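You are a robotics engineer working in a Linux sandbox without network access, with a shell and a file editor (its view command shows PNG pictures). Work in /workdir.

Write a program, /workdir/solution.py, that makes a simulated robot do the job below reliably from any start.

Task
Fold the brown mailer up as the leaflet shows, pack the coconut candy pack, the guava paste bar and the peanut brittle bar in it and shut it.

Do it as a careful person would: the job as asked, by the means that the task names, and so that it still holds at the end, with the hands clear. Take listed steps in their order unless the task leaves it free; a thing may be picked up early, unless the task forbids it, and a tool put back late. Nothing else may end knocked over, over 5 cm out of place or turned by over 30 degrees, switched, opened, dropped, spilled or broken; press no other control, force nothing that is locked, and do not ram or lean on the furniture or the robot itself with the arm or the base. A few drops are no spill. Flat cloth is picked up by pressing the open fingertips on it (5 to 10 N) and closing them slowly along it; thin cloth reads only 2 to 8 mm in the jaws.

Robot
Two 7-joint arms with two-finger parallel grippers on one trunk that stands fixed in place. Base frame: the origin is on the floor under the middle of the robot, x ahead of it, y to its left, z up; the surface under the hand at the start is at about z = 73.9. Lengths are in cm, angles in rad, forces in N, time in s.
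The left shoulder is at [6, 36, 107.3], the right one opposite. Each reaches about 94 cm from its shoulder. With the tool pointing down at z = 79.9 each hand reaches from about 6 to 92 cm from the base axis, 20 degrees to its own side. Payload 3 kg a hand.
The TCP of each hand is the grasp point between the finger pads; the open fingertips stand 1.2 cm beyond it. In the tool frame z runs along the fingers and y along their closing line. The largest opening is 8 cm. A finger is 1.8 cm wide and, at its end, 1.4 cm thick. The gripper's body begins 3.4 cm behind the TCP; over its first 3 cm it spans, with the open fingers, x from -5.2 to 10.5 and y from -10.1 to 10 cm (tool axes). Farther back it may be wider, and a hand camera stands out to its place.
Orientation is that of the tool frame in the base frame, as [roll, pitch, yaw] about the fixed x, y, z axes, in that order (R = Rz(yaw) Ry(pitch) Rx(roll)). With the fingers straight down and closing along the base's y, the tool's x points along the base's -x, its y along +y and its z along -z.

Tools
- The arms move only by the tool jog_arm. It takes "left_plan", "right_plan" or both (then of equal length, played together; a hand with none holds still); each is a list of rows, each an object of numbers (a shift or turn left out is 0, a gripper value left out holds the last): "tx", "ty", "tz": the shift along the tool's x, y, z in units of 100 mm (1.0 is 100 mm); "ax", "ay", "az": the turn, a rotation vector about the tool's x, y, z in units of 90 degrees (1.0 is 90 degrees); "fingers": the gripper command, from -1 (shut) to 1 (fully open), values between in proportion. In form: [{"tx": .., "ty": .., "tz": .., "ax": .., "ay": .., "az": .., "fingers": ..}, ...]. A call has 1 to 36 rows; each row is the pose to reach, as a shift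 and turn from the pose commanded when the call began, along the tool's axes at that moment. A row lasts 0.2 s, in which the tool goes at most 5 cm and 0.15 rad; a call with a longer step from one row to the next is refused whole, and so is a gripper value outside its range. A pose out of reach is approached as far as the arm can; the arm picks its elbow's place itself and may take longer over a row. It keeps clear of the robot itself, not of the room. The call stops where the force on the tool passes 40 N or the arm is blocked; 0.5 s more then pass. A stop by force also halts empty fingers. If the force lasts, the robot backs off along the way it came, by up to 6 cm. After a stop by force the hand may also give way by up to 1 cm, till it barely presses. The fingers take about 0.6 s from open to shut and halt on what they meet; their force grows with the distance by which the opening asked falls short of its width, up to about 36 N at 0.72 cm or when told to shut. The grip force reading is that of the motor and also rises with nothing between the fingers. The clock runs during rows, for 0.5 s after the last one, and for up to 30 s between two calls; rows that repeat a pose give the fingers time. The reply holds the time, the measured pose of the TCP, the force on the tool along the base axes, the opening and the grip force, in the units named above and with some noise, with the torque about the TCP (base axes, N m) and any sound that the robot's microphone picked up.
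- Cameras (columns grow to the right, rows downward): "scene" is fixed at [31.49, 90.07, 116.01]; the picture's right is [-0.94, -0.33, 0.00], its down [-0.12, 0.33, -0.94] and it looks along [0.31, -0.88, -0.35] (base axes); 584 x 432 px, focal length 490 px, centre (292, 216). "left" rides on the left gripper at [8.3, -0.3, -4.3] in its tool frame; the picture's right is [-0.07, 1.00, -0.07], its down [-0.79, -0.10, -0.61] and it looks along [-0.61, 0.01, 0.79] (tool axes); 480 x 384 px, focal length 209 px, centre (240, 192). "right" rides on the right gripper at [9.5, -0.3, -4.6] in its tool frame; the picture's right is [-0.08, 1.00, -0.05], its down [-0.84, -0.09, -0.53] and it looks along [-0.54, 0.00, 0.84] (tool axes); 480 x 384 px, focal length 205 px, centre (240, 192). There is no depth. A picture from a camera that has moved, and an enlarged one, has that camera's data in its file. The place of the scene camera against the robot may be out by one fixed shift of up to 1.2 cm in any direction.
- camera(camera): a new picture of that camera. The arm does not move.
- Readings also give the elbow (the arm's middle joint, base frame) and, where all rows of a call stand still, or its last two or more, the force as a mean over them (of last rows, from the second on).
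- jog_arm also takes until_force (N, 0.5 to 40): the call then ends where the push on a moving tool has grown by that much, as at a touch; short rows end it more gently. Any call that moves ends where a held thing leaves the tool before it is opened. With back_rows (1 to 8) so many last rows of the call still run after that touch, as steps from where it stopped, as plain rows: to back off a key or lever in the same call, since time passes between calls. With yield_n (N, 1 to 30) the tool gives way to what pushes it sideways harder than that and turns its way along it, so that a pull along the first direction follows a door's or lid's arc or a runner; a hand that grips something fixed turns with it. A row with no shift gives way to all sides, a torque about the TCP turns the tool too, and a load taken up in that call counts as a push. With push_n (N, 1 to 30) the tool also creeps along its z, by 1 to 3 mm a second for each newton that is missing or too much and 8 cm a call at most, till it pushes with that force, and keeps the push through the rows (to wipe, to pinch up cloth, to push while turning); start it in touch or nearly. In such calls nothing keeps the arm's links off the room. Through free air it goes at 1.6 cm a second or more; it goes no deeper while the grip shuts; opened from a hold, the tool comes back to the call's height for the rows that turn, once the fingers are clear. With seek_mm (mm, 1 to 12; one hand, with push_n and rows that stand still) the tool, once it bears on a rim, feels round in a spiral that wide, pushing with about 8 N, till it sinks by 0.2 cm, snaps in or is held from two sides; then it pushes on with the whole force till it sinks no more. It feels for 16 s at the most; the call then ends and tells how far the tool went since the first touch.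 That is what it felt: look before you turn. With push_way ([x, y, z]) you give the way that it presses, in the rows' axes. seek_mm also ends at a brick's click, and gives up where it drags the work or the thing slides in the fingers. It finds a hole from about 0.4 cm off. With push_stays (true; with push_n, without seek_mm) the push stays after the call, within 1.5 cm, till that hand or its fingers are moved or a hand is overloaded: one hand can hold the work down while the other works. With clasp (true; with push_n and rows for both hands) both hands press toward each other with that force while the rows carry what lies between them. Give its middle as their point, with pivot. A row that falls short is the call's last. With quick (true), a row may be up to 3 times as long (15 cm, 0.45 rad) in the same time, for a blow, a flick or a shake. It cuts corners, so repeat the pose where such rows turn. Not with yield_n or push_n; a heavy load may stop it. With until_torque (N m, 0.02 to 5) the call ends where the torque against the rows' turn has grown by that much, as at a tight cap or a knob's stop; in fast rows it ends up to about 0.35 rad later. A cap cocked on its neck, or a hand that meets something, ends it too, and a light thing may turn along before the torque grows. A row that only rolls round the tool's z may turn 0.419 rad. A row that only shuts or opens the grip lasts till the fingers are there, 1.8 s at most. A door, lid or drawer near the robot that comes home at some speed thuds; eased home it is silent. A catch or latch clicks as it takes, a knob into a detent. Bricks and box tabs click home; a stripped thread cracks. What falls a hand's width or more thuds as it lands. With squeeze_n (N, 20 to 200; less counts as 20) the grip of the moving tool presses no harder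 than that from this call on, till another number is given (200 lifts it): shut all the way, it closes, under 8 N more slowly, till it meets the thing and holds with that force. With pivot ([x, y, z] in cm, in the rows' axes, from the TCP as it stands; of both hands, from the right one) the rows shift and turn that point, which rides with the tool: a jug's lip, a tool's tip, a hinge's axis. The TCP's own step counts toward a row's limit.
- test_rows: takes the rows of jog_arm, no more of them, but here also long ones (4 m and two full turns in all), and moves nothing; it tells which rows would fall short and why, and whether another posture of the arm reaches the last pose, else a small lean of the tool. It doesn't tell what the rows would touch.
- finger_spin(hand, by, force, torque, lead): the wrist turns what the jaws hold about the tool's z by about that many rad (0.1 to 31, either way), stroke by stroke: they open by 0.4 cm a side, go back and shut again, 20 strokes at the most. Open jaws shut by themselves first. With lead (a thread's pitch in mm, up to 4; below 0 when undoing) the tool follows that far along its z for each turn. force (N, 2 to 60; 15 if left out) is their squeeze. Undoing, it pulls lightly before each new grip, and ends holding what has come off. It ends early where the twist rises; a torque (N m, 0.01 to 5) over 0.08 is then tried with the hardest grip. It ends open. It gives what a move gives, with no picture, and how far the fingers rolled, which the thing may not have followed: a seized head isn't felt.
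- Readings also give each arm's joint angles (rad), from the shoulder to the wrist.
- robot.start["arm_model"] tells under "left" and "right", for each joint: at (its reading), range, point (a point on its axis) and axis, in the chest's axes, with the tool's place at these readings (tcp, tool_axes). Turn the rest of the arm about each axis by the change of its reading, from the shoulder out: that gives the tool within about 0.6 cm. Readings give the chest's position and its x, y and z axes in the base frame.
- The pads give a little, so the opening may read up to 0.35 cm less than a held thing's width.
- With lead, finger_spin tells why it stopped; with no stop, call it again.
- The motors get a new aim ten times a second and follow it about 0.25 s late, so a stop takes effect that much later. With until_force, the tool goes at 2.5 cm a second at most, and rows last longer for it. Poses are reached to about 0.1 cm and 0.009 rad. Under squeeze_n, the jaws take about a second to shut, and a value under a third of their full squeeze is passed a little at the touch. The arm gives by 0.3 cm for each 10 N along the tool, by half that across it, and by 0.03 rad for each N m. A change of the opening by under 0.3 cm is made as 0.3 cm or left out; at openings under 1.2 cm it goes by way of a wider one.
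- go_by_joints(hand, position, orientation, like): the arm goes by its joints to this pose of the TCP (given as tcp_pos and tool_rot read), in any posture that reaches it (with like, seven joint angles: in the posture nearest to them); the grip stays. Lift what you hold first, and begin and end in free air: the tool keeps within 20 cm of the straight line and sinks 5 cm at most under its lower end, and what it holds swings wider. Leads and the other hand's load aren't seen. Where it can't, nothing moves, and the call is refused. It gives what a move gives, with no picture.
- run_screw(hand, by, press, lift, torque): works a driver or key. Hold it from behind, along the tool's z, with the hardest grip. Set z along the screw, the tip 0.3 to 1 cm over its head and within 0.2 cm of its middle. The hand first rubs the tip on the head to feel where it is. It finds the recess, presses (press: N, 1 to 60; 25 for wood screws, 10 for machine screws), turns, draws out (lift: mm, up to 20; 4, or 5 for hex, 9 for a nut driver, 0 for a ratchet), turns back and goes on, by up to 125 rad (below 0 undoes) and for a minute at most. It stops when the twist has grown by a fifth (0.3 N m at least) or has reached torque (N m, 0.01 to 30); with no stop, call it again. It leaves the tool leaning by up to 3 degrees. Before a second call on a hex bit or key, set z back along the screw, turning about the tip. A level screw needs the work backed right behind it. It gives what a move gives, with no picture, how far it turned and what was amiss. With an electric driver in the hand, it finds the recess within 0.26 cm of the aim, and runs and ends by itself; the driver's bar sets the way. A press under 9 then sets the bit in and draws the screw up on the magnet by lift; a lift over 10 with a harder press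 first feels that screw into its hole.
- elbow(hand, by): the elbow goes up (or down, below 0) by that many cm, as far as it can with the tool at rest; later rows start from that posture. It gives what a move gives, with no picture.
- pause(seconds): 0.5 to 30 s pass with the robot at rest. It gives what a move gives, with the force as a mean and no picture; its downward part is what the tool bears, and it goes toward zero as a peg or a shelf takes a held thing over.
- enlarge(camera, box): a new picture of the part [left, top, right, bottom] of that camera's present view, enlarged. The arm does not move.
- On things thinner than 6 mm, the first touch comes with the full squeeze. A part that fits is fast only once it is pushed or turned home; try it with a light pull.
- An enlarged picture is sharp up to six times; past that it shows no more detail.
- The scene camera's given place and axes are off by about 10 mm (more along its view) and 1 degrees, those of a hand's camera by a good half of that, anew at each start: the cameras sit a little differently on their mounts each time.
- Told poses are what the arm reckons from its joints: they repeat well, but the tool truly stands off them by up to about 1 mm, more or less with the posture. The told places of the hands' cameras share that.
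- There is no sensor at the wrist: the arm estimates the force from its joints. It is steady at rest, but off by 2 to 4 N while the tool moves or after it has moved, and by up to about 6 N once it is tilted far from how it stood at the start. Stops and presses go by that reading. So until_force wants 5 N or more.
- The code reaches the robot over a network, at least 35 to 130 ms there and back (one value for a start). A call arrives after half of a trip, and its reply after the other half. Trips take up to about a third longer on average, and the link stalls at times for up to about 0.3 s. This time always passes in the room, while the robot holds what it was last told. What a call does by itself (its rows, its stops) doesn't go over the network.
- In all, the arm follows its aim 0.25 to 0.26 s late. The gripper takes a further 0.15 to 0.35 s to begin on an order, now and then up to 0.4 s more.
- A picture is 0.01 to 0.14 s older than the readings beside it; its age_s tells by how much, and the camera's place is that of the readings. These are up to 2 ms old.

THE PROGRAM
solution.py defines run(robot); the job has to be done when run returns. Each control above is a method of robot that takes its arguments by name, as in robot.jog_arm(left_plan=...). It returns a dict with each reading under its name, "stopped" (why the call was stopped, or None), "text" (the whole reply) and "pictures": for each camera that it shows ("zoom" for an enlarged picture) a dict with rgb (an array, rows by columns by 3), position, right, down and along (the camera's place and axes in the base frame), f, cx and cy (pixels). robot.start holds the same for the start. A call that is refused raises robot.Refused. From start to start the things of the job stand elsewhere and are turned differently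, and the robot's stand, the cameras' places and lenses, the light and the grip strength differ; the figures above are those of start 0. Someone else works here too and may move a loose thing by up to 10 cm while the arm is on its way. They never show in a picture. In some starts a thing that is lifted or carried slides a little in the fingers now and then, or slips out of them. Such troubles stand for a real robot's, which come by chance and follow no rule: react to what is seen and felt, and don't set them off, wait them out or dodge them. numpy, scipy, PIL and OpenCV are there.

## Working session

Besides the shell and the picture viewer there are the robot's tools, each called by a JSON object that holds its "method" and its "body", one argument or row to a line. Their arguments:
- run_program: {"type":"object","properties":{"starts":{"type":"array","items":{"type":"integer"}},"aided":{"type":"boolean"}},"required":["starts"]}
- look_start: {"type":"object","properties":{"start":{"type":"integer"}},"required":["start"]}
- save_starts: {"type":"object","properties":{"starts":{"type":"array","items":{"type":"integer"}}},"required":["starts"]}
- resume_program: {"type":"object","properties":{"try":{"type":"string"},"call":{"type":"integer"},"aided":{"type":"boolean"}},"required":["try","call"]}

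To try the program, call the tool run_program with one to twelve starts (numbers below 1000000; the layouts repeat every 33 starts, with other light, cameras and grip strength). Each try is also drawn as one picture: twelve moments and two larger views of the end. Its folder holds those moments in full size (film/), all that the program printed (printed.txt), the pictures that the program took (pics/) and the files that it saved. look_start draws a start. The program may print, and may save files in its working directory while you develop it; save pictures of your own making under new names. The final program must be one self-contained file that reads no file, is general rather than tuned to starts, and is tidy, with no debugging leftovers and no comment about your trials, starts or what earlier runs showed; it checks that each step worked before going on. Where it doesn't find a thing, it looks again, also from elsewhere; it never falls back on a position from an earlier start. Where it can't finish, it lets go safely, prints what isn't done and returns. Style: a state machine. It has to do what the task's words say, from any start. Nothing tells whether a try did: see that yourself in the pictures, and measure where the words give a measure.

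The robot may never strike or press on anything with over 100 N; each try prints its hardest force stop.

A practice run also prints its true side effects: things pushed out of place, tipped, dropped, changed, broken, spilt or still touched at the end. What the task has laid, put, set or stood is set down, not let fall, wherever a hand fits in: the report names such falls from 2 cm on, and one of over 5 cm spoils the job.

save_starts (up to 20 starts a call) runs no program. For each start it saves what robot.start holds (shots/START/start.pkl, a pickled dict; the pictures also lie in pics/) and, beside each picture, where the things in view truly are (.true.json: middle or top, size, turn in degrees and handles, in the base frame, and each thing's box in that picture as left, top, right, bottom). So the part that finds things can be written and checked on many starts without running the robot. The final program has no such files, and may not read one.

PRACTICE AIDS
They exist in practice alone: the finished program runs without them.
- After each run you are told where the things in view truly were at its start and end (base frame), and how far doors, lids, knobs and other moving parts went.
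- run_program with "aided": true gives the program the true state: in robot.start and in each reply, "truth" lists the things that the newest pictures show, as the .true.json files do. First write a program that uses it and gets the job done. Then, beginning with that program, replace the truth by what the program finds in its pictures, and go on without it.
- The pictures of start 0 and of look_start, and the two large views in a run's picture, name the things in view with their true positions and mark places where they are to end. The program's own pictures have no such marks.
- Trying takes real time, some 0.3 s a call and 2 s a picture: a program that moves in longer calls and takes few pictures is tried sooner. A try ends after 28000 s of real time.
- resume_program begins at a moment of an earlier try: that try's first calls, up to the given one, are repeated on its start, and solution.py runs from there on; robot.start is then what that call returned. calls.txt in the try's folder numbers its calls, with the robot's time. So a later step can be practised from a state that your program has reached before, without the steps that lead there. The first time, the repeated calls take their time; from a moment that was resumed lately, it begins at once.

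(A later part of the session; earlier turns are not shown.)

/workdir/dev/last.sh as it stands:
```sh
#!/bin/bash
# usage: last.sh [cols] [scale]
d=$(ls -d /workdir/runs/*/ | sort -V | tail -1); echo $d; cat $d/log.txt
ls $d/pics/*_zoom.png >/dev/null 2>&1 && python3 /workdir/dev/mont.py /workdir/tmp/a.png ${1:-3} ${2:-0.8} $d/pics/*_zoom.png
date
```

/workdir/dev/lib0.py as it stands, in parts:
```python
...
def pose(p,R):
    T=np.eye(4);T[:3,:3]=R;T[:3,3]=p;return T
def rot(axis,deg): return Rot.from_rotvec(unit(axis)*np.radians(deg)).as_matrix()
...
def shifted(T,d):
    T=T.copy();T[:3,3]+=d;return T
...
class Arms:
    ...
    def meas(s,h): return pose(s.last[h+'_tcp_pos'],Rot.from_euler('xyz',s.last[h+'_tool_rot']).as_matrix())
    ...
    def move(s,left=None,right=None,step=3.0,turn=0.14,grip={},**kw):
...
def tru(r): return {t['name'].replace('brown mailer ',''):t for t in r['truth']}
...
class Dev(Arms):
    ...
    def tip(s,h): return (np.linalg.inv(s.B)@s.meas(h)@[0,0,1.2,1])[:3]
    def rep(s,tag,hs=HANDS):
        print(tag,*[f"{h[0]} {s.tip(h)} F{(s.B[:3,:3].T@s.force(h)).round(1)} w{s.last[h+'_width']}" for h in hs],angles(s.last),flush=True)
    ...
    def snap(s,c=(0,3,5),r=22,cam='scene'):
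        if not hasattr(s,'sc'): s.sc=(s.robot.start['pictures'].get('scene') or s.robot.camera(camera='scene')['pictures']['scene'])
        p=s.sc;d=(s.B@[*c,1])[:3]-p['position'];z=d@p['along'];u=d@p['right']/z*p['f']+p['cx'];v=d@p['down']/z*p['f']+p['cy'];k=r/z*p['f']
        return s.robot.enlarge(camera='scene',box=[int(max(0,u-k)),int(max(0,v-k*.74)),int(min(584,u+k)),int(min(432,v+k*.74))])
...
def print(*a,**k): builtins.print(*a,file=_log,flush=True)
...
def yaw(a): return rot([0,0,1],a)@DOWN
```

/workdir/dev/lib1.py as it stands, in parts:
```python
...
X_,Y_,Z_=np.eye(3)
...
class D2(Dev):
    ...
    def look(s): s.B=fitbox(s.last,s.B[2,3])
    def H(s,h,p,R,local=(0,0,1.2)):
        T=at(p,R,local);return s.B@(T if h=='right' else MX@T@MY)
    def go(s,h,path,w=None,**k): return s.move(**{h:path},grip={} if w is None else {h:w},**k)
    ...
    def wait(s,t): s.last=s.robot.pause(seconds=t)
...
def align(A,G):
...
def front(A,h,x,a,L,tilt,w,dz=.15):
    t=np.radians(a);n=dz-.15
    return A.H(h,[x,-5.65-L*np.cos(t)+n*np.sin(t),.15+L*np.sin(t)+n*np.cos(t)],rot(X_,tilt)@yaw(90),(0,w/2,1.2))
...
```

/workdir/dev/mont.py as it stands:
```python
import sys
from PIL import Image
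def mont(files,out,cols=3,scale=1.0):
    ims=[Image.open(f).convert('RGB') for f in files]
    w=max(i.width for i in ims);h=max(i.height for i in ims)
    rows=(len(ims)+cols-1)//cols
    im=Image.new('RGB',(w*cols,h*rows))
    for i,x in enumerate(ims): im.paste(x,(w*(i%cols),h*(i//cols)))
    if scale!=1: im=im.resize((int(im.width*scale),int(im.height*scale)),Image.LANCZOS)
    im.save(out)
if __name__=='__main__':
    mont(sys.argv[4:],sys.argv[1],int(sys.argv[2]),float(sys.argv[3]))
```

View /workdir/tmp/a.png

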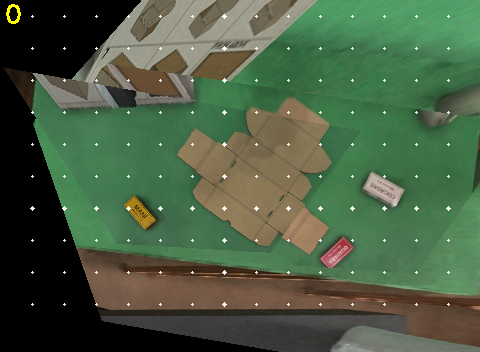

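```bash
cd /workdir; cat > dev/e15.py <<'EOF'
def run(robot):
    A=D2(robot,73.875)
    align(A,(41.4,-4.5,-90))
    RL=yaw(180);X=7.5;HP=[6,20]
    E=lambda y,z,t:A.H('right',[X,y,z],rot(X_,t)@yaw(90),(0,4,1.2))
    A.move(left=A.H('left',[*HP,2],RL),right=[A.H('right',[15,-10,4],yaw(90)),E(-14.2,2,25)],grip={'right':8,'left':4})
    A.go('left',[A.H('left',[*HP,.9],RL),A.H('left',[*HP,-.7],RL)],step=.35);A.look();A.rep('press',['left'])
    A.go('right',[E(-14.2,-.9,25),E(-12.4,-.9,25),E(-12.2,1,30)],step=1);A.rep('under')
    A.go('right',front(A,'right',X,55,5.2,35,0),step=.5);A.rep('in',['right']);A.snap((0,0,5),22)
    A.go('right',[A.cmd['right']],0);A.rep('pinch');print(A.last['right_width'],A.last['right_torque'])
    A.go('right',[front(A,'right',X,a,5.2,90-a,0) for a in (67,78,90)]);A.rep('90');print(A.last['right_width'],A.last['right_torque'])
    def Q(a,c=0): t=np.radians(a);r=11.3-c;return A.H('right',[X,5.65-r*np.cos(t),5.35+r*np.sin(t)],yaw(90))
    for a in (30,60,90,120,150):
        A.go('right',[Q(b,.05) for b in (a-20,a-10,a)]);A.rep(f'Q{a}');print(A.last['right_width'],A.last['right_torque'])
        if a in(90,150):A.snap((0,8,10),28)
EOF
cat dev/lib0.py dev/lib1.py dev/e15.py > solution.py
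```

```text
(no output)
```

{"method": "resume_program", "body": {
  "try": "025_start0",
  "call": 11,
  "aided": true
}}

```text
start 0: the program crashed; ended at 48 s after 25 calls; force stops 1, the hardest at 53 N; side effects: sweets box front is still touched; sweets box back is still touched; picture: runs/031_start0/film.png
truly, at the start (base frame, cm): brown mailer middle [54.9, -8.9, 74.0], turned -126.0 degrees; coconut candy pack middle [55.5, -48.6, 74.7]; brown mailer inside top [55.2, -9.1, 74.2], turned -126.0 degrees; guava paste bar middle [36.4, -34.7, 74.7], turned 133.0 degrees; peanut brittle bar middle [47.3, 25.6, 74.6], turned -139.0 degrees; brown mailer left front ear middle [54.4, 6.3, 74.0], turned to -0.0 degrees (shut 90.0, open 0.0); brown mailer front wall middle [47.3, -3.4, 74.0], turned to 0.0 degrees (shut 90.0, open 0.0); brown mailer left outer wall middle [62.8, 2.2, 74.0], turned to -0.0 degrees (shut 90.0, open 0.0); brown mailer left wall top middle [65.2, 5.5, 74.0], turned to 0.0 degrees (shut 90.0, open 0.0); brown mailer left inner wall middle [67.6, 8.8, 74.0], turned to 0.0 degrees (shut 90.0, open 0.0); brown mailer right front ear middle [40.4, -13.2, 74.0], turned to -0.0 degrees (shut 90.0, open 0.0); brown mailer right inner wall middle [42.2, -26.5, 74.0], turned to 0.0 degrees (shut 90.0, open 0.0); brown mailer right wall top middle [44.6, -23.2, 74.0], turned to 0.0 degrees (shut 90.0, open 0.0); brown mailer right back ear middle [55.4, -24.0, 74.0], turned to 0.0 degrees (shut 90.0, open 0.0); brown mailer left back ear middle [69.4, -4.5, 74.0], turned to 0.0 degrees (shut 90.0, open 0.0); brown mailer right outer wall middle [47.0, -19.9, 74.0], turned to -0.0 degrees (shut 90.0, open 0.0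)
truly, at the end (base frame, cm): brown mailer middle [53.0, -5.0, 79.9], turned -67.0 degrees; coconut candy pack middle [55.5, -48.6, 74.7]; brown mailer inside top [53.3, -4.9, 79.6], turned -67.0 degrees; guava paste bar middle [36.4, -34.7, 74.7], turned 133.0 degrees; peanut brittle bar middle [47.0, 25.8, 74.6], turned -143.0 degrees; brown mailer lid middle [67.4, 0.9, 74.1], turned to 6.6 degrees (shut 90.0, open 0.0); brown mailer right front ear middle [55.3, -17.1, 88.6], turned to 0.0 degrees (shut 90.0, open 0.0); brown mailer back wall middle [58.9, -2.6, 74.5], turned to 56.0 degrees (shut 90.0, open 0.0); brown mailer front wall middle [50.6, -6.0, 88.7], turned to 27.8 degrees (shut 90.0, open 0.0); brown mailer left lid wing middle [62.9, 11.5, 74.1], turned to 1.3 degrees (shut 90.0, open 0.0); brown mailer left back ear middle [54.1, 8.4, 74.5], turned to 1.3 degrees (shut 90.0, open 0.0); brown mailer right outer wall middle [58.2, -17.6, 79.9], turned to -0.9 degrees (shut 90.0, open 0.0); brown mailer tuck flap middle [75.6, 4.3, 74.1], turned to 0.1 degrees (shut 90.0, open 0.0); brown mailer right lid wing middle [71.7, -9.7, 74.1], turned to 0.0 degrees (shut 90.0, open 0.0); brown mailer right wall top middle [59.7, -21.4, 79.9], turned to 0.0 degrees (shut 90.0, open 0.0); brown mailer right back ear middle [63.4, -13.8, 74.5], turned to 0.0 degrees (shut 90.0, open 0.0)
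truly, parts that move: brown mailer left front ear turns from 90 (shut) to 0 (open) degrees: -0 at the start, -0 to 0.8 on the way, 0.3 at the end; brown mailer front wall turns from 90 (shut) to 0 (open) degrees: 0 at the start, 0 to 80.6 on the way, 27.8 at the end; brown mailer left outer wall turns from 90 (shut) to 0 (open) degrees: -0 at the start, -0 to 0.1 on the way, 0 at the end; brown mailer left wall top turns from 90 (shut) to 0 (open) degrees: 0 at the start, 0 to 0 on the way, 0 at the end; brown mailer left inner wall turns from 90 (shut) to 0 (open) degrees: 0 at the start, 0 to 0 on the way, 0 at the end; brown mailer right front ear turns from 90 (shut) to 0 (open) degrees: -0 at the start, -0 to -0 on the way, 0 at the end; brown mailer right inner wall turns from 90 (shut) to 0 (open) degrees: 0 at the start, 0 to 0 on the way, -0 at the end; brown mailer right wall top turns from 90 (shut) to 0 (open) degrees: 0 at the start, 0 to 0 on the way, 0 at the end
Traceback (most recent call last):
  File "solution.py", line 172, in run
    A.go('right',[Q(b,.05) for b in (a-20,a-10,a)]);A.rep(f'Q{a}');print(A.last['right_width'],A.last['right_torque'])
    ~~~~^^^^^^^^^^^^^^^^^^^^^^^^^^^^^^^^^^^^^^^^^^^
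  File "solution.py", line 109, in go
    def go(s,h,path,w=None,**k): return s.move(**{h:path},grip={} if w is None else {h:w},**k)
                                        ~~~~~~^^^^^^^^^^^^^^^^^^^^^^^^^^^^^^^^^^^^^^^^^^^^^^^^
  File "solution.py", line 53, in move
    if 'until_force' not in kw and 'push_n' not in kw: raise RuntimeError('stopped')
                                                       ^^^^^^^^^^^^^^^^^^^^^^^^^^^^^
RuntimeError: stopped
```

```bash
cd /workdir; bash dev/last.sh 3 0.7
```

```text
/workdir/runs/031_start0/
z [np.float64(0.005016521876671778), np.float64(0.0350101442712658)] 73.89501333307396
in l[-15.7  -7.3   0.1]F[-1 -3  0] r[15.7  7.3  0.1]F[ 0  1 -2] | [ 0.  0. -0.] 0.0 t0
moved l[-15.8  -7.2   0.2]F[-3  1 -1] r[15.8  7.3  0.1]F[ 1  1 -1] | [ 0.1  0.5 -0. ] -1.1 t0
press l[-6.  20.   0.3]F[-3 -5 20] | [ 0.  0. -0.] 0.0 t0
under l[-6.  20.2  0.3]F[-1 -1 18] r[ 7.5 -8.9  3.1]F[-1 -5 -2] BW=2 lid=2 | [0.1 0.2 0.8] 0.2 t5
in r[ 7.4 -8.6  4.6]F[-1 -2 -2] BW=4 lid=4 | [0.2 0.3 1.4] 0.4 t8
pinch l[-5.9 20.1  0.3]F[-1 -1 18] r[ 7.3 -8.1  4.6]F[-4  8  0] BW=6 FW=36 lid=2 | [0.1 0.3 1.2] 0.1 t8
0.48 [-0.43, -0.82, 0.23]
90 l[-5.9 20.1  0.3]F[-1 -2 18] r[ 7.4 -5.6  5.5]F[-4 -1 -2] FW=81 | [0.1 0.2 1. ] 0.1 t8
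0.29 [-0.1, -0.26, 0.26]
Q30 l[-5.9 20.1  0.3]F[ 0 -1 18] r[ 7.4 -4.1 11.1]F[-4  0 -3] BW=10 FW=62 lid=17 | [0.2 1.  4.7] 0.2 t27
0.29 [-0.36, -0.27, 0.13]
Q60 l[-5.9 20.1  0.3]F[ 0  0 17] r[ 7.5 -0.2 15.3]F[-2 -6  0] BW=36 FW=38 lid=18 | [0.2 2.9 6.9] 0.4 t54
0.29 [-0.16, 0.21, 0.29]
   EXTRA {'the left forearm leant on something, up to 17 N': ''}
Q90 l[-6.3 20.6  0.4]F[-7  0 18] r[ 7.7  4.9 16.6]F[  4 -23   2] BW=68 FW=12 LLW=2 lid=10 | [0.6 5.6 7.1] 4.6 t77
0.36 [-0.72, -0.29, 0.51]
   EXTRA {'the left forearm leant on something, up to 30 N': ''}
Q120 l[-6.6 20.9  0.4]F[-10   5  14] r[ 7.9 10.6 15.1]F[ 14 -20   4] BW=79 FW=10 LBE=3 lid=0 | [0.8 9.1 5.7] 20.8 t79
0.84 [0.28, -0.02, 0.99]
   EXTRA {'the left forearm leant on something, up to 20 N': ''}
   STOP stopped in row 2 (right hand): the force on the tool passed its limit at 53 N (the readings are from after the stop); the commanded pose is now the measured one []
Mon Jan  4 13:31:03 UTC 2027
```

View /workdir/tmp/a.png

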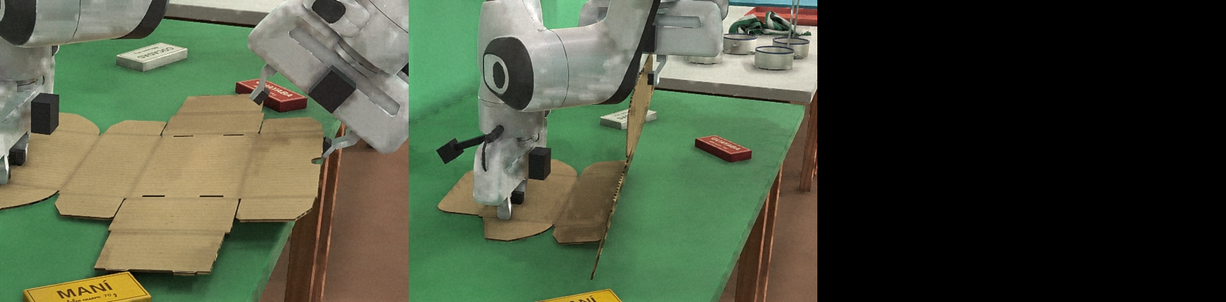

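```bash
cd /workdir; ls runs/031_start0/film; cat runs/031_start0/calls.txt | cut -c1-120 | tail -28
```

```text
00_15s.png
01_21s.png
02_21s.png
03_27s.png
04_33s.png
05_33s.png
06_38s.png
07_38s.png
08_38s.png
09_44s.png
10_44s.png
11_48s.png
9 11.5 s jog_arm
10 15.0 s jog_arm
11 16.1 s jog_arm
12 16.9 s jog_arm
13 17.6 s jog_arm
14 19.2 s jog_arm
15 19.9 s jog_arm
16 20.6 s jog_arm
17 22.2 s jog_arm
18 22.9 s jog_arm
19 23.9 s jog_arm
20 24.6 s jog_arm
21 27.2 s jog_arm
22 28.3 s jog_arm
23 32.5 s jog_arm
24 34.9 s jog_arm
25 37.1 s jog_arm
26 38.2 s jog_arm
27 38.3 s camera
28 38.4 s enlarge
29 39.9 s jog_arm
30 41.8 s jog_arm
31 42.9 s jog_arm
32 44.1 s jog_arm
33 45.4 s jog_arm
34 45.5 s enlarge
35 46.6 s jog_arm
36 47.5 s jog_arm
```

```bash
cd /workdir; cat > dev/lib2.py <<'EOF'
def tq(A,h): return f"w{A.last[h+'_width']} T{(A.B[:3,:3].T@A.last[h+'_torque']).round(2)}"
def scoop(A):
    X=7.5;RH=rot(Y_,15)@yaw(90)
    E=lambda y,z,t:A.H('left',[X,y,z],rot(X_,t)@yaw(90),(0,4,1.2))
    e=(.86,0,1.2)
    A.move(right=A.H('right',[6,1,2],RH,e),left=[A.H('left',[15,-10,4],yaw(90)),E(-14.2,2,25)],grip={'left':8,'right':6})
    A.go('right',[A.H('right',[6,1,.9],RH,e),A.H('right',[6,1,-.7],RH,e)],step=.35);A.look();A.rep('press',['right'])
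    A.go('left',[E(-14.2,-.9,25),E(-12.4,-.9,25),E(-12.2,1,30),front(A,'left',X,55,4.6,35,0)],step=1);A.rep('in')
    A.go('left',[A.cmd['left']],0);A.rep('pinch');print(tq(A,'left'))
def flip(A):
    X=7.5;L=4.6;RH=rot(X_,-22)@yaw(180);e=(.86,0,1.2);HP=[5,21]
    A.go('right',[shifted(A.cmd['right'],[0,0,3]),A.H('right',[10,14,4],yaw(135)),A.H('right',[*HP,2],RH,e)],4)
    A.go('left',[front(A,'left',X,a,L,90-a,0) for a in (67,78,90)]);A.rep('90');print(tq(A,'left'))
    A.go('right',[A.H('right',[*HP,.9],RH,e),A.H('right',[*HP,-.7],RH,e)],step=.35);A.rep('press')
    def Q(a,c=-.1): t=np.radians(a);r=11.3-c;return A.H('left',[X,5.65-r*np.cos(t),L+.15+r*np.sin(t)],yaw(90))
    for a in (40,80,120,160):
        A.go('left',[Q(b) for b in (a-30,a-20,a-10,a)]);A.rep(f'Q{a}');print(tq(A,'left'))
    A.snap((0,8,10),28);A.wait(6)
    A.go('left',[Q(a) for a in range(150,89,-15)]);A.rep('90')
    A.go('right',[shifted(A.cmd['right'],[0,0,4]),A.H('right',[24,22,18],yaw(150)),A.H('right',[30,5,20],yaw(90))]);A.rep('free')
    A.go('left',[Q(a) for a in range(75,1,-15)]+[Q(0,0)]);A.rep('0');A.snap((0,8,10),28)
EOF
cat > dev/e16.py <<'EOF'
def run(robot):
    A=D2(robot,73.885)
    scoop(A);flip(A);A.wait(10);A.rep('later',[])
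EOF
cat dev/lib0.py dev/lib1.py dev/lib2.py dev/e16.py > solution.py
```

```text
(no output)
```

{"method": "resume_program", "body": {
  "try": "031_start0",
  "call": 22,
  "aided": true
}}

```text
start 0: the program crashed; ended at 50 s after 11 calls; force stops 1, the hardest at 46 N; side effects: sweets box front is still touched; sweets box lid is still touched; picture: runs/032_start0/film.png
truly, at the start (base frame, cm): brown mailer middle [54.9, -8.9, 74.0], turned -126.0 degrees; coconut candy pack middle [55.5, -48.6, 74.7]; brown mailer inside top [55.2, -9.1, 74.2], turned -126.0 degrees; guava paste bar middle [36.4, -34.7, 74.7], turned 133.0 degrees; peanut brittle bar middle [47.3, 25.6, 74.6], turned -139.0 degrees; brown mailer left front ear middle [54.4, 6.3, 74.0], turned to -0.0 degrees (shut 90.0, open 0.0); brown mailer front wall middle [47.3, -3.4, 74.0], turned to 0.0 degrees (shut 90.0, open 0.0); brown mailer left outer wall middle [62.8, 2.2, 74.0], turned to -0.0 degrees (shut 90.0, open 0.0); brown mailer left wall top middle [65.2, 5.5, 74.0], turned to 0.0 degrees (shut 90.0, open 0.0); brown mailer left inner wall middle [67.6, 8.8, 74.0], turned to 0.0 degrees (shut 90.0, open 0.0); brown mailer right front ear middle [40.4, -13.2, 74.0], turned to -0.0 degrees (shut 90.0, open 0.0); brown mailer right inner wall middle [42.2, -26.5, 74.0], turned to 0.0 degrees (shut 90.0, open 0.0); brown mailer right wall top middle [44.6, -23.2, 74.0], turned to 0.0 degrees (shut 90.0, open 0.0); brown mailer right back ear middle [55.4, -24.0, 74.0], turned to 0.0 degrees (shut 90.0, open 0.0); brown mailer left back ear middle [69.4, -4.5, 74.0], turned to 0.0 degrees (shut 90.0, open 0.0); brown mailer right outer wall middle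 [47.0, -19.9, 74.0], turned to -0.0 degrees (shut 90.0, open 0.0)
truly, at the end (base frame, cm): brown mailer middle [54.4, -4.5, 78.4], turned -92.0 degrees; coconut candy pack middle [55.5, -48.6, 74.7]; brown mailer inside top [54.1, -4.4, 78.1], turned -92.0 degrees; guava paste bar middle [36.4, -34.7, 74.7], turned 133.0 degrees; peanut brittle bar middle [47.0, 25.8, 74.6], turned -143.0 degrees; brown mailer lid middle [62.1, -4.7, 74.1], turned to 13.7 degrees (shut 90.0, open 0.0); brown mailer left front ear middle [59.7, 7.4, 84.5], turned to 1.3 degrees (shut 90.0, open 0.0); brown mailer right lid wing middle [61.7, -16.2, 74.1], turned to 0.3 degrees (shut 90.0, open 0.0); brown mailer front wall middle [59.3, -4.6, 84.6], turned to -66.3 degrees (shut 90.0, open 0.0); brown mailer tuck flap middle [71.0, -4.9, 74.0], turned to 0.5 degrees (shut 90.0, open 0.0); brown mailer back wall middle [53.0, -4.4, 75.0], turned to 139.7 degrees (shut 90.0, open 0.0); brown mailer right front ear middle [59.1, -16.6, 84.6], turned to 1.4 degrees (shut 90.0, open 0.0); brown mailer left outer wall middle [54.8, 9.1, 78.5], turned to -0.8 degrees (shut 90.0, open 0.0); brown mailer right back ear middle [52.5, -16.4, 74.9], turned to -4.2 degrees (shut 90.0, open 0.0); brown mailer right outer wall middle [54.0, -18.1, 78.5], turned to -0.4 degrees (shut 90.0, open 0.0); brown mailer left lid wing middle [62.4, 6.8, 74.1], turned to 0.6 degrees (shut 90.0, open 0.0)
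truly, parts that move: brown mailer left front ear turns from 90 (shut) to 0 (open) degrees: -0 at the start, -0 to 1.3 on the way, 1.3 at the end; brown mailer front wall turns from 90 (shut) to 0 (open) degrees: 0 at the start, -66.4 to 86.1 on the way, -66.3 at the end; brown mailer left outer wall turns from 90 (shut) to 0 (open) degrees: -0 at the start, -0.8 to 0.4 on the way, -0.8 at the end; brown mailer left wall top turns from 90 (shut) to 0 (open) degrees: 0 at the start, 0 to 0 on the way, 0 at the end; brown mailer left inner wall turns from 90 (shut) to 0 (open) degrees: 0 at the start, 0 to 0 on the way, 0 at the end; brown mailer right front ear turns from 90 (shut) to 0 (open) degrees: -0 at the start, -0 to 1.4 on the way, 1.4 at the end; brown mailer right inner wall turns from 90 (shut) to 0 (open) degrees: 0 at the start, 0 to 0 on the way, -0 at the end; brown mailer right wall top turns from 90 (shut) to 0 (open) degrees: 0 at the start, 0 to 0 on the way, 0 at the end
Traceback (most recent call last):
  File "solution.py", line 182, in run
    scoop(A);flip(A);A.wait(10);A.rep('later',[])
             ~~~~^^^
  File "solution.py", line 175, in flip
    A.go('left',[Q(b) for b in (a-30,a-20,a-10,a)]);A.rep(f'Q{a}');print(tq(A,'left'))
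    ~~~~^^^^^^^^^^^^^^^^^^^^^^^^^^^^^^^^^^^^^^^^^^^
  File "solution.py", line 109, in go
    def go(s,h,path,w=None,**k): return s.move(**{h:path},grip={} if w is None else {h:w},**k)
                                        ~~~~~~^^^^^^^^^^^^^^^^^^^^^^^^^^^^^^^^^^^^^^^^^^^^^^^^
  File "solution.py", line 53, in move
    if 'until_force' not in kw and 'push_n' not in kw: raise RuntimeError('stopped')
                                                       ^^^^^^^^^^^^^^^^^^^^^^^^^^^^^
RuntimeError: stopped
```

```bash
cd /workdir; bash dev/last.sh 3 0.7
```

```text
/workdir/runs/032_start0/
press r[5.2 1.  0.5]F[ 3 -6 25] | [-0.  0. -0.] 0.0 t0
in l[-7.6 -8.5  3.9]F[-5 -6 -2] r[5.1 1.2 0.5]F[ 3 -1 23] FW=18 | [-0.   0.3 -0. ] -1.0 t0
pinch l[-7.4 -8.2  4.2]F[ 0 -1  2] r[5.1 1.3 0.5]F[ 1  1 24] FW=51 | [-0.   0.6 -0. ] -2.2 t0
w0.34 T[ 0.54 -0.13 -0.38]
90 l[-7.4 -5.4  5.4]F[-1  4 14] r[ 5.  20.2  2.4]F[-1 -1 -1] FW=86 | [-0.3  0.7 -0. ] -0.4 t0
w0.31 T[ 0.56  0.13 -0.08]
press l[-7.4 -5.4  5.4]F[-1  4 12] r[ 5.  20.2  0.5]F[ 7 -9 23] | [-0.3  0.6 -0. ] -0.4 t0
Q40 l[-7.5 -3.4 12.1]F[ 1 -6  0] r[ 5.  20.2  0.5]F[ 5 -8 22] BW=12 FW=66 lid=14 | [-0.5  1.4  4.2] -0.8 t25
w0.29 T[-0.03 -0.07 -0.23]
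Q80 l[-7.5  3.4 16.2]F[-3 -6  7] r[ 5.  20.3  0.6]F[ 5 -5 20] BW=72 FW=21 lid=0 | [-0.5  4.8  5.4] -0.8 t72
w0.29 T[-0.4   0.09 -0.32]
Q120 l[-7.4 11.6 15.5]F[ 1  2 14] r[ 5.  20.3  0.6]F[ 4 -5 20] BW=117 FW=-28 | [-0.4  9.1  5.1] -0.8 t117
w0.29 T[ 0.55  0.2  -0.25]
   STOP stopped in row 4 (left hand): the force on the tool passed its limit at 46 N (the readings are from after the stop); the commanded pose is now the measured one []
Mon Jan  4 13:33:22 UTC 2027
```

```bash
cd /workdir; cat dev/mont.py; ls runs/032_start0/film runs/032_start0; python3 dev/mont.py tmp/a.png 2 0.9 runs/032_start0/film/10* runs/032_start0/film/11*
```

```text
import sys
from PIL import Image
def mont(files,out,cols=3,scale=1.0):
    ims=[Image.open(f).convert('RGB') for f in files]
    w=max(i.width for i in ims);h=max(i.height for i in ims)
    rows=(len(ims)+cols-1)//cols
    im=Image.new('RGB',(w*cols,h*rows))
    for i,x in enumerate(ims): im.paste(x,(w*(i%cols),h*(i//cols)))
    if scale!=1: im=im.resize((int(im.width*scale),int(im.height*scale)),Image.LANCZOS)
    im.save(out)
if __name__=='__main__':
    mont(sys.argv[4:],sys.argv[1],int(sys.argv[2]),float(sys.argv[3]))
runs/032_start0:
calls.txt
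film
film.png
log.txt
printed.txt
solution.py

runs/032_start0/film:
00_15s.png
01_21s.png
02_21s.png
03_27s.png
04_27s.png
05_33s.png
06_33s.png
07_40s.png
08_40s.png
09_46s.png
10_46s.png
11_50s.png
```

View /workdir/tmp/a.png

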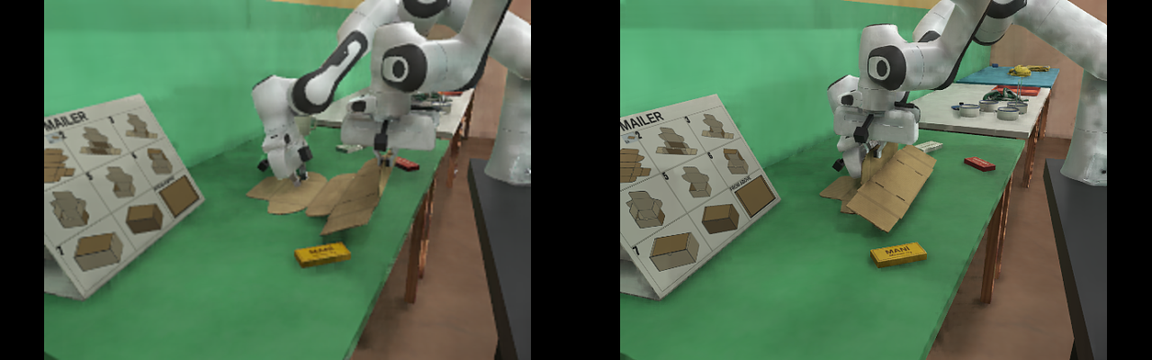

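```bash
cd /workdir; tail -5 runs/032_start0/calls.txt; cat > dev/e17.py <<'EOF'
def run(robot):
    A=D2(robot,73.885)
    X=7.5;L=4.6
    def Q(a,c=-.1): t=np.radians(a);r=11.3-c;return A.H('left',[X,5.65-r*np.cos(t),L+.15+r*np.sin(t)],yaw(90))
    A.B=np.eye(4);A.B=A.meas('left')@np.linalg.inv(Q(120));print(A.B)
    A.B=pose([*A.B[:2,3],73.885],rot(Z_,-91.1));A.rep('s')
    A.cmd['right'][2,3]-=1
    for a in (130,138,146,152,158):
        A.go('left',shifted(Q(a),[0,0,.6]));A.rep(f'Q{a}');print(tq(A,'left'),A.last['left_tcp_pos'],tru(A.last)['front wall']['pivot'])
    robot.camera(camera='left')
EOF
cat dev/lib0.py dev/lib1.py dev/lib2.py dev/e17.py > solution.py
```

```text
29 44.6 s jog_arm
30 45.9 s jog_arm
31 47.2 s jog_arm
32 48.6 s jog_arm
33 50.1 s jog_arm
```

{"method": "resume_program", "body": {
  "try": "032_start0",
  "call": 32,
  "aided": true
}}

```text
start 0: the program ran to its end; ended at 53 s after 6 calls; force stops 0; side effects: sweets box front is still touched; sweets box lid is still touched; picture: runs/033_start0/film.png
truly, at the start (base frame, cm): brown mailer middle [54.9, -8.9, 74.0], turned -126.0 degrees; coconut candy pack middle [55.5, -48.6, 74.7]; brown mailer inside top [55.2, -9.1, 74.2], turned -126.0 degrees; guava paste bar middle [36.4, -34.7, 74.7], turned 133.0 degrees; peanut brittle bar middle [47.3, 25.6, 74.6], turned -139.0 degrees; brown mailer left front ear middle [54.4, 6.3, 74.0], turned to -0.0 degrees (shut 90.0, open 0.0); brown mailer front wall middle [47.3, -3.4, 74.0], turned to 0.0 degrees (shut 90.0, open 0.0); brown mailer left outer wall middle [62.8, 2.2, 74.0], turned to -0.0 degrees (shut 90.0, open 0.0); brown mailer left wall top middle [65.2, 5.5, 74.0], turned to 0.0 degrees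 (shut 90.0, open 0.0); brown mailer left inner wall middle [67.6, 8.8, 74.0], turned to 0.0 degrees (shut 90.0, open 0.0); brown mailer right front ear middle [40.4, -13.2, 74.0], turned to -0.0 degrees (shut 90.0, open 0.0); brown mailer right inner wall middle [42.2, -26.5, 74.0], turned to 0.0 degrees (shut 90.0, open 0.0); brown mailer right wall top middle [44.6, -23.2, 74.0], turned to 0.0 degrees (shut 90.0, open 0.0); brown mailer right back ear middle [55.4, -24.0, 74.0], turned to 0.0 degrees (shut 90.0, open 0.0); brown mailer left back ear middle [69.4, -4.5, 74.0], turned to 0.0 degrees (shut 90.0, open 0.0); brown mailer right outer wall middle [47.0, -19.9, 74.0], turned to -0.0 degrees (shut 90.0, open 0.0)
truly, at the end (base frame, cm): brown mailer middle [55.0, -4.4, 78.6], turned -92.0 degrees; coconut candy pack middle [55.5, -48.6, 74.7]; brown mailer inside top [54.6, -4.4, 78.4], turned -92.0 degrees; guava paste bar middle [36.4, -34.7, 74.7], turned 133.0 degrees; peanut brittle bar middle [47.0, 25.8, 74.6], turned -143.0 degrees; brown mailer lid middle [61.5, -4.6, 74.0], turned to 28.2 degrees (shut 90.0, open 0.0); brown mailer left front ear middle [59.8, 7.5, 83.0], turned to 1.4 degrees (shut 90.0, open 0.0); brown mailer right lid wing middle [61.1, -16.1, 74.0], turned to 0.2 degrees (shut 90.0, open 0.0); brown mailer front wall middle [59.4, -4.6, 83.1], turned to -97.5 degrees (shut 90.0, open 0.0); brown mailer tuck flap middle [70.4, -4.9, 74.0], turned to 0.2 degrees (shut 90.0, open 0.0); brown mailer left outer wall middle [55.3, 9.2, 78.7], turned to -2.1 degrees (shut 90.0, open 0.0); brown mailer right front ear middle [59.2, -16.6, 83.0], turned to 1.5 degrees (shut 90.0, open 0.0); brown mailer back wall middle [52.7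, -4.4, 75.8], turned to 141.6 degrees (shut 90.0, open 0.0); brown mailer right outer wall middle [54.6, -18.0, 78.7], turned to -2.0 degrees (shut 90.0, open 0.0); brown mailer right back ear middle [52.2, -16.4, 75.7], turned to -5.2 degrees (shut 90.0, open 0.0); brown mailer left back ear middle [52.8, 7.6, 75.7], turned to -5.1 degrees (shut 90.0, open 0.0)
truly, parts that move: brown mailer left front ear turns from 90 (shut) to 0 (open) degrees: -0 at the start, -0 to 2.1 on the way, 1.4 at the end; brown mailer front wall turns from 90 (shut) to 0 (open) degrees: 0 at the start, -97.5 to 86.1 on the way, -97.5 at the end; brown mailer left outer wall turns from 90 (shut) to 0 (open) degrees: -0 at the start, -2.4 to 0.4 on the way, -2.1 at the end; brown mailer left wall top turns from 90 (shut) to 0 (open) degrees: 0 at the start, 0 to 0 on the way, 0 at the end; brown mailer left inner wall turns from 90 (shut) to 0 (open) degrees: 0 at the start, 0 to 0 on the way, 0 at the end; brown mailer right front ear turns from 90 (shut) to 0 (open) degrees: -0 at the start, -0 to 1.7 on the way, 1.5 at the end; brown mailer right inner wall turns from 90 (shut) to 0 (open) degrees: 0 at the start, 0 to 0 on the way, -0 at the end; brown mailer right wall top turns from 90 (shut) to 0 (open) degrees: 0 at the start, 0 to 0 on the way, 0 at the end
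```

```bash
cd /workdir; bash dev/last.sh 3 0.7
```

```text
/workdir/runs/033_start0/
[[-0.03  1.   -0.01 42.35]
 [-1.   -0.03 -0.   -4.49]
 [-0.    0.01  1.   74.62]
 [ 0.    0.    0.    1.  ]]
s l[-7.3 11.2 15.5]F[ 1  2 14] r[ 5.  20.   0.5]F[ 4 -5 20] BW=117 FW=-28 | [-0.4  8.7  5.1] -0.8 t117
Q130 l[-7.3 13.1 14.2]F[ 3  8 14] r[ 5.  20.   0.5]F[ 5 -5 20] BW=130 FW=-42 | [-0.4  9.7  4.4] -0.7 t130
w0.29 T[ 0.29 -0.02 -0.37] [55.62, 2.58, 89.27] [55.7, -4.4, 82.8]
Q138 l[-7.3 14.2 13.2]F[ 2  8 15] r[ 5.  20.   0.5]F[ 4 -4 19] BW=137 FW=-50 LOW=-2 ROW=-2 | [-0.4 10.2  3.9] -0.4 t137
w0.29 T[ 0.25 -0.01 -0.22] [56.68, 2.53, 88.25] [56.7, -4.5, 81.8]
Q146 l[-7.3 15.3 12.7]F[ 1  3 30] r[ 5.  20.   0.6]F[ 4 -3 18] BW=140 FW=-55 lid=4 RBE=-1 | [-0.3 10.7  3.9] -0.6 t144
w0.29 T[ 0.26 -0.12 -0.38] [57.76, 2.49, 87.77] [57.6, -4.5, 81.3]
Q152 l[-7.2 16.2 11.9]F[ 2 10 32] r[ 5.  20.   0.6]F[ 3 -3 18] FW=-74 LBE=-3 LFE=2 lid=16 RBE=-3 RFE=2 | [-0.3 11.6  4.4] -0.4 t157
w0.38 T[ 0.73 -0.04 -0.26] [58.63, 2.45, 87.03] [59.2, -4.5, 80.6]
Q158 l[-7.3 16.4 10.7]F[ 1  4 31] r[ 5.  20.1  0.6]F[ 1  3 17] BW=142 FW=-97 LBE=-5 lid=28 RBE=-5 | [-0.3 12.6  4.6] -0.4 t169
w0.72 T[ 0.6  0.  -0.1] [58.82, 2.48, 85.77] [60.5, -4.6, 79.6]
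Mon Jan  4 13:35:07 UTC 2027
```

```bash
cd /workdir; cat > dev/lib2.py <<'EOF'
def tq(A,h): return f"w{A.last[h+'_width']} T{(A.B[:3,:3].T@A.last[h+'_torque']).round(2)}"
def scoop(A):
    X=7.5;RH=rot(Y_,15)@yaw(90);W=5.4
    def E(a,t,d=2.4,off=0):
        r=np.radians(a);return A.H('left',[X,-5.65-7.45*np.cos(r)-off,7.45*np.sin(r)],rot(X_,t)@yaw(90),(0,W/2,1.2-d))
    e=(.86,0,1.2)
    A.move(right=A.H('right',[7,1,2],RH,e),left=[A.H('left',[15,-10,4],yaw(90)),shifted(E(0,30,off=1.6),[0,0,4])],grip={'left':W,'right':6})
    A.go('right',[A.H('right',[7,1,.9],RH,e),A.H('right',[7,1,-.7],RH,e)],step=.35);A.look();A.rep('press',['right'])
    A.go('left',[E(0,30,off=1.6),E(0,30),E(12,33),E(24,35),front(A,'left',X,55,4.6,35,0)],step=1);A.rep('in')
    A.go('left',[A.cmd['left']],0);A.rep('pinch');print(tq(A,'left'))
def flip(A,hold=10):
    X=7.5;L=4.6;RH=rot(X_,-22)@yaw(180);e=(.86,0,1.2);HP=[5,21]
    A.go('right',[shifted(A.cmd['right'],[0,0,3]),A.H('right',[10,14,4],yaw(135)),A.H('right',[*HP,2],RH,e)],4)
    A.go('left',[front(A,'left',X,a,L,90-a,0) for a in (67,78,90)]);A.rep('90');print(tq(A,'left'))
    A.go('left',shifted(A.cmd['left'],[0,0,-.4]));L=A.tip('left')[2]-.15;A.rep('down',['left'])
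    A.go('right',[A.H('right',[*HP,.9],RH,e),A.H('right',[*HP,-.7],RH,e)],step=.35);A.rep('press',['right'])
    def Q(a,c=-.1): t=np.radians(a);r=11.3-c;return A.H('left',[X,5.65-r*np.cos(t),L+.15+r*np.sin(t)],yaw(90))
    A.go('left',[Q(b) for b in range(10,131,10)]+[Q(137),Q(141)]);A.rep('141');print(tq(A,'left'))
    A.wait(hold)
    A.go('left',[Q(a) for a in range(125,79,-15)]);A.rep('80')
    A.go('right',[shifted(A.cmd['right'],[0,0,4]),A.H('right',[24,22,18],yaw(150)),A.H('right',[30,5,20],yaw(90))]);A.rep('free')
    A.go('left',[Q(a) for a in range(70,1,-12)]+[Q(0,0)]);A.rep('0');A.snap((0,8,10),28)
EOF
cat > dev/e16.py <<'EOF'
def run(robot):
    A=D2(robot,73.885)
    scoop(A);flip(A);A.wait(3);A.rep('later',[]);print(tru(A.last)['back wall']['now']);A.wait(20);A.rep('later',[]);print(tru(A.last)['back wall']['now'])
EOF
cat dev/lib0.py dev/lib1.py dev/lib2.py dev/e16.py > solution.py
```

```text
(no output)
```

{"method": "resume_program", "body": {
  "try": "031_start0",
  "call": 22,
  "aided": true
}}

```text
start 0: the program crashed; ended at 37 s after 4 calls; force stops 1, the hardest at 40 N; side effects: sweets box is still touched; sweets box front is still touched; picture: runs/034_start0/film.png
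truly, at the start (base frame, cm): brown mailer middle [54.9, -8.9, 74.0], turned -126.0 degrees; coconut candy pack middle [55.5, -48.6, 74.7]; brown mailer inside top [55.2, -9.1, 74.2], turned -126.0 degrees; guava paste bar middle [36.4, -34.7, 74.7], turned 133.0 degrees; peanut brittle bar middle [47.3, 25.6, 74.6], turned -139.0 degrees; brown mailer left front ear middle [54.4, 6.3, 74.0], turned to -0.0 degrees (shut 90.0, open 0.0); brown mailer front wall middle [47.3, -3.4, 74.0], turned to 0.0 degrees (shut 90.0, open 0.0); brown mailer left outer wall middle [62.8, 2.2, 74.0], turned to -0.0 degrees (shut 90.0, open 0.0); brown mailer left wall top middle [65.2, 5.5, 74.0], turned to 0.0 degrees (shut 90.0, open 0.0); brown mailer left inner wall middle [67.6, 8.8, 74.0], turned to 0.0 degrees (shut 90.0, open 0.0); brown mailer right front ear middle [40.4, -13.2, 74.0], turned to -0.0 degrees (shut 90.0, open 0.0); brown mailer right inner wall middle [42.2, -26.5, 74.0], turned to 0.0 degrees (shut 90.0, open 0.0); brown mailer right wall top middle [44.6, -23.2, 74.0], turned to 0.0 degrees (shut 90.0, open 0.0); brown mailer right back ear middle [55.4, -24.0, 74.0], turned to 0.0 degrees (shut 90.0, open 0.0); brown mailer left back ear middle [69.4, -4.5, 74.0], turned to 0.0 degrees (shut 90.0, open 0.0); brown mailer right outer wall middle [47.0, -19.9, 74.0], turned to -0.0 degrees (shut 90.0, open 0.0)
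truly, at the end (base frame, cm): brown mailer middle [42.1, -4.5, 74.0], turned -92.0 degrees; coconut candy pack middle [55.5, -48.6, 74.7]; brown mailer inside top [42.5, -4.5, 74.2], turned -92.0 degrees; peanut brittle bar middle [47.0, 25.8, 74.6], turned -143.0 degrees; brown mailer left front ear middle [34.7, 7.8, 76.9], turned to 0.3 degrees (shut 90.0, open 0.0); brown mailer right outer wall middle [41.7, -18.1, 74.1], turned to 0.4 degrees (shut 90.0, open 0.0); brown mailer front wall middle [34.2, -4.2, 77.0], turned to 52.5 degrees (shut 90.0, open 0.0); brown mailer right back ear middle [51.0, -16.8, 74.1], turned to 1.3 degrees (shut 90.0, open 0.0); brown mailer right front ear middle [33.9, -16.2, 76.9], turned to 0.0 degrees (shut 90.0, open 0.0); brown mailer back wall middle [51.5, -4.8, 74.0], turned to 0.0 degrees (shut 90.0, open 0.0); brown mailer right wall top middle [41.6, -22.1, 74.1], turned to 0.0 degrees (shut 90.0, open 0.0); brown mailer left outer wall middle [42.5, 9.1, 74.1], turned to 0.5 degrees (shut 90.0, open 0.0); brown mailer left wall top middle [42.7, 13.2, 74.1], turned to 0.1 degrees (shut 90.0, open 0.0); brown mailer right inner wall middle [41.5, -26.2, 74.1], turned to 0.0 degrees (shut 90.0, open 0.0); brown mailer left inner wall middle [42.8, 17.2, 74.1], turned to 0.1 degrees (shut 90.0, open 0.0); brown mailer right lid wing middle [60.4, -16.5, 74.1], turned to 1.2 degrees (shut 90.0, open 0.0)
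truly, parts that move: brown mailer left front ear turns from 90 (shut) to 0 (open) degrees: -0 at the start, -0 to 0.3 on the way, 0.3 at the end; brown mailer front wall turns from 90 (shut) to 0 (open) degrees: 0 at the start, 0 to 52.5 on the way, 52.5 at the end; brown mailer left outer wall turns from 90 (shut) to 0 (open) degrees: -0 at the start, -0 to 0.5 on the way, 0.5 at the end; brown mailer left wall top turns from 90 (shut) to 0 (open) degrees: 0 at the start, 0 to 0.1 on the way, 0.1 at the end; brown mailer left inner wall turns from 90 (shut) to 0 (open) degrees: 0 at the start, 0 to 0.1 on the way, 0.1 at the end; brown mailer right front ear turns from 90 (shut) to 0 (open) degrees: -0 at the start, -0 to -0 on the way, 0 at the end; brown mailer right inner wall turns from 90 (shut) to 0 (open) degrees: 0 at the start, 0 to 0 on the way, 0 at the end; brown mailer right wall top turns from 90 (shut) to 0 (open) degrees: 0 at the start, 0 to 0 on the way, 0 at the end
Traceback (most recent call last):
  File "solution.py", line 183, in run
    scoop(A);flip(A);A.wait(3);A.rep('later',[]);print(tru(A.last)['back wall']['now']);A.wait(20);A.rep('later',[]);print(tru(A.last)['back wall']['now'])
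    ~~~~~^^^
  File "solution.py", line 168, in scoop
    A.go('left',[A.cmd['left']],0);A.rep('pinch');print(tq(A,'left'))
    ~~~~^^^^^^^^^^^^^^^^^^^^^^^^^^
  File "solution.py", line 109, in go
    def go(s,h,path,w=None,**k): return s.move(**{h:path},grip={} if w is None else {h:w},**k)
                                        ~~~~~~^^^^^^^^^^^^^^^^^^^^^^^^^^^^^^^^^^^^^^^^^^^^^^^^
  File "solution.py", line 53, in move
    if 'until_force' not in kw and 'push_n' not in kw: raise RuntimeError('stopped')
                                                       ^^^^^^^^^^^^^^^^^^^^^^^^^^^^^
RuntimeError: stopped
```

```bash
cd /workdir; bash dev/last.sh 1 0.8
```

```text
/workdir/runs/034_start0/
press r[6.2 1.  0.5]F[ 3 -7 25] | [ 0.  0. -0.] -0.0 t0
in l[-7.6 -8.4  3.9]F[-3 -2 -6] r[6.2 1.1 0.5]F[ 2 -6 24] FW=32 | [-0.   0.1 -0. ] -0.3 t0
   STOP stopped in row 1 (right hand): the force on the tool passed its limit at 40 N (the readings are from after the stop); the commanded pose is now the measured one []
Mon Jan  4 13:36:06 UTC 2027
```

```bash
cd /workdir; sed -i 's/\[7,1,-.7\]/[7,1,-.3]/; s/\[\*HP,-.7\]/[*HP,-.5]/' dev/lib2.py
cat > dev/tail.py <<'EOF'
_run=run
def run(robot):
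    try: _run(robot)
    except Exception:
        import traceback;print(''.join(traceback.format_exc().splitlines(True)[-9:])[:900])
EOF
cat > dev/mk.sh <<'EOF'
#!/bin/bash
cd /workdir; cat dev/lib0.py dev/lib1.py dev/lib2.py dev/$1.py dev/tail.py > solution.py
EOF
chmod +x dev/mk.sh; dev/mk.sh e16
```

```text
(no output)
```

{"method": "resume_program", "body": {
  "try": "031_start0",
  "call": 22,
  "aided": true
}}

```text
start 0: the program ran to its end; ended at 91 s after 17 calls; force stops 0; side effects: sweets box front is still touched; picture: runs/035_start0/film.png
truly, at the start (base frame, cm): brown mailer middle [54.9, -8.9, 74.0], turned -126.0 degrees; coconut candy pack middle [55.5, -48.6, 74.7]; brown mailer inside top [55.2, -9.1, 74.2], turned -126.0 degrees; guava paste bar middle [36.4, -34.7, 74.7], turned 133.0 degrees; peanut brittle bar middle [47.3, 25.6, 74.6], turned -139.0 degrees; brown mailer left front ear middle [54.4, 6.3, 74.0], turned to -0.0 degrees (shut 90.0, open 0.0); brown mailer front wall middle [47.3, -3.4, 74.0], turned to 0.0 degrees (shut 90.0, open 0.0); brown mailer left outer wall middle [62.8, 2.2, 74.0], turned to -0.0 degrees (shut 90.0, open 0.0); brown mailer left wall top middle [65.2, 5.5, 74.0], turned to 0.0 degrees (shut 90.0, open 0.0); brown mailer left inner wall middle [67.6, 8.8, 74.0], turned to 0.0 degrees (shut 90.0, open 0.0); brown mailer right front ear middle [40.4, -13.2, 74.0], turned to -0.0 degrees (shut 90.0, open 0.0); brown mailer right inner wall middle [42.2, -26.5, 74.0], turned to 0.0 degrees (shut 90.0, open 0.0); brown mailer right wall top middle [44.6, -23.2, 74.0], turned to 0.0 degrees (shut 90.0, open 0.0); brown mailer right back ear middle [55.4, -24.0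, 74.0], turned to 0.0 degrees (shut 90.0, open 0.0); brown mailer left back ear middle [69.4, -4.5, 74.0], turned to 0.0 degrees (shut 90.0, open 0.0); brown mailer right outer wall middle [47.0, -19.9, 74.0], turned to -0.0 degrees (shut 90.0, open 0.0)
truly, at the end (base frame, cm): brown mailer middle [42.0, -4.4, 74.1], turned -91.0 degrees; coconut candy pack middle [55.5, -48.6, 74.7]; brown mailer inside top [42.4, -4.4, 74.2], turned -91.0 degrees; guava paste bar middle [36.4, -34.7, 74.7], turned 133.0 degrees; peanut brittle bar middle [47.0, 25.8, 74.6], turned -143.0 degrees; brown mailer left front ear middle [36.6, 7.8, 77.7], turned to 0.3 degrees (shut 90.0, open 0.0); brown mailer front wall middle [36.3, -4.2, 77.8], turned to 88.9 degrees (shut 90.0, open 0.0); brown mailer left outer wall middle [42.3, 9.2, 74.1], turned to 0.1 degrees (shut 90.0, open 0.0); brown mailer left wall top middle [42.4, 13.3, 74.1], turned to -0.0 degrees (shut 90.0, open 0.0); brown mailer left back ear middle [49.5, 7.5, 77.3], turned to 0.0 degrees (shut 90.0, open 0.0); brown mailer back wall middle [49.3, -4.6, 77.4], turned to 63.8 degrees (shut 90.0, open 0.0); brown mailer left inner wall middle [42.5, 17.3, 74.1], turned to 0.0 degrees (shut 90.0, open 0.0); brown mailer left lid wing middle [53.5, 6.8, 85.7], turned to 0.1 degrees (shut 90.0, open 0.0); brown mailer lid middle [53.3, -4.6, 85.7], turned to 1.6 degrees (shut 90.0, open 0.0); brown mailer right front ear middle [36.0, -16.3, 77.7], turned to 0.7 degrees (shut 90.0, open 0.0); brown mailer right lid wing middle [52.9, -16.1, 85.7], turned to 1.3 degrees (shut 90.0, open 0.0)
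truly, parts that move: brown mailer left front ear turns from 90 (shut) to 0 (open) degrees: -0 at the start, -0 to 0.3 on the way, 0.3 at the end; brown mailer front wall turns from 90 (shut) to 0 (open) degrees: 0 at the start, -46.5 to 88.9 on the way, 88.9 at the end; brown mailer left outer wall turns from 90 (shut) to 0 (open) degrees: -0 at the start, -1.5 to 0.5 on the way, 0.1 at the end; brown mailer left wall top turns from 90 (shut) to 0 (open) degrees: 0 at the start, 0 to 0 on the way, -0 at the end; brown mailer left inner wall turns from 90 (shut) to 0 (open) degrees: 0 at the start, 0 to 0 on the way, 0 at the end; brown mailer right front ear turns from 90 (shut) to 0 (open) degrees: -0 at the start, -0 to 0.7 on the way, 0.7 at the end; brown mailer right inner wall turns from 90 (shut) to 0 (open) degrees: 0 at the start, 0 to 0 on the way, -0 at the end; brown mailer right wall top turns from 90 (shut) to 0 (open) degrees: 0 at the start, 0 to 0 on the way, 0 at the end
```

```bash
cd /workdir; bash dev/last.sh 1 0.8
```

```text
/workdir/runs/035_start0/
press r[6.2 1.  0.5]F[ 2 -5 14] | [ 0.  0. -0.] -0.0 t0
in l[-7.5 -8.4  3.9]F[-1 -4 -5] r[6.1 1.1 0.6]F[ 0 -3 15] FW=26 RBE=2 RLW=2 ROW=2 | [-0.   0.2  0.4] -0.7 t2
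pinch l[-7.5 -8.3  4.1]F[-2 -2  1] r[6.1 1.2 0.5]F[ 0 -2 12] FW=53 ROW=0 | [-0.   0.2 -0. ] -0.6 t0
w0.29 T[ 0.36 -0.02  0.03]
90 l[-7.4 -5.6  5.1]F[-1  0  7] r[ 5.  20.2  2.3]F[ 0  0 -1] FW=88 | [-0.1  0.3 -0. ] -0.2 t0
w0.29 T[ 0.36  0.02 -0.04]
down l[-7.4 -5.5  5.1]F[-2 -1 16] | [-0.1  0.3 -0. ] -0.2 t0
press r[ 5.  20.2  0.6]F[ 3 -9 16] | [-0.1  0.3 -0. ] -0.2 t0
141 l[-7.4 14.6 12.9]F[ 1 -1  9] r[ 5.  20.4  0.6]F[ 2 -2 13] BW=136 FW=-46 LOW=-1 RBE=-0 ROW=-1 | [-0.1 10.3  3.9] -0.4 t137
w0.29 T[ 0.27  0.18 -0.24]
80 l[-7.5  3.7 16.4]F[ 0  2 -2] r[ 5.  20.4  0.6]F[ 3 -1 12] BW=75 FW=13 lid=2 | [-0.2  4.9  5.8] -0.4 t77
free l[-7.5  3.7 16.4]F[ 0  0 -1] r[30.   4.9 20.1]F[-1 -1 -3] BW=79 FW=10 | [-0.2  4.5  5.7] -0.1 t80
0 l[-7.5 -5.7  5.2]F[ 1 -2  3] r[30.   5.  20.1]F[ 0 -1 -2] BW=64 FW=89 LOW=0 ROW=0 | [-0.1  0.   0.1] -0.2 t0
later | [-0.1  0.   0.1] -0.2 t0
63.7
later | [-0.1  0.   0.1] -0.3 t0
63.8
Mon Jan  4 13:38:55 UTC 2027
```

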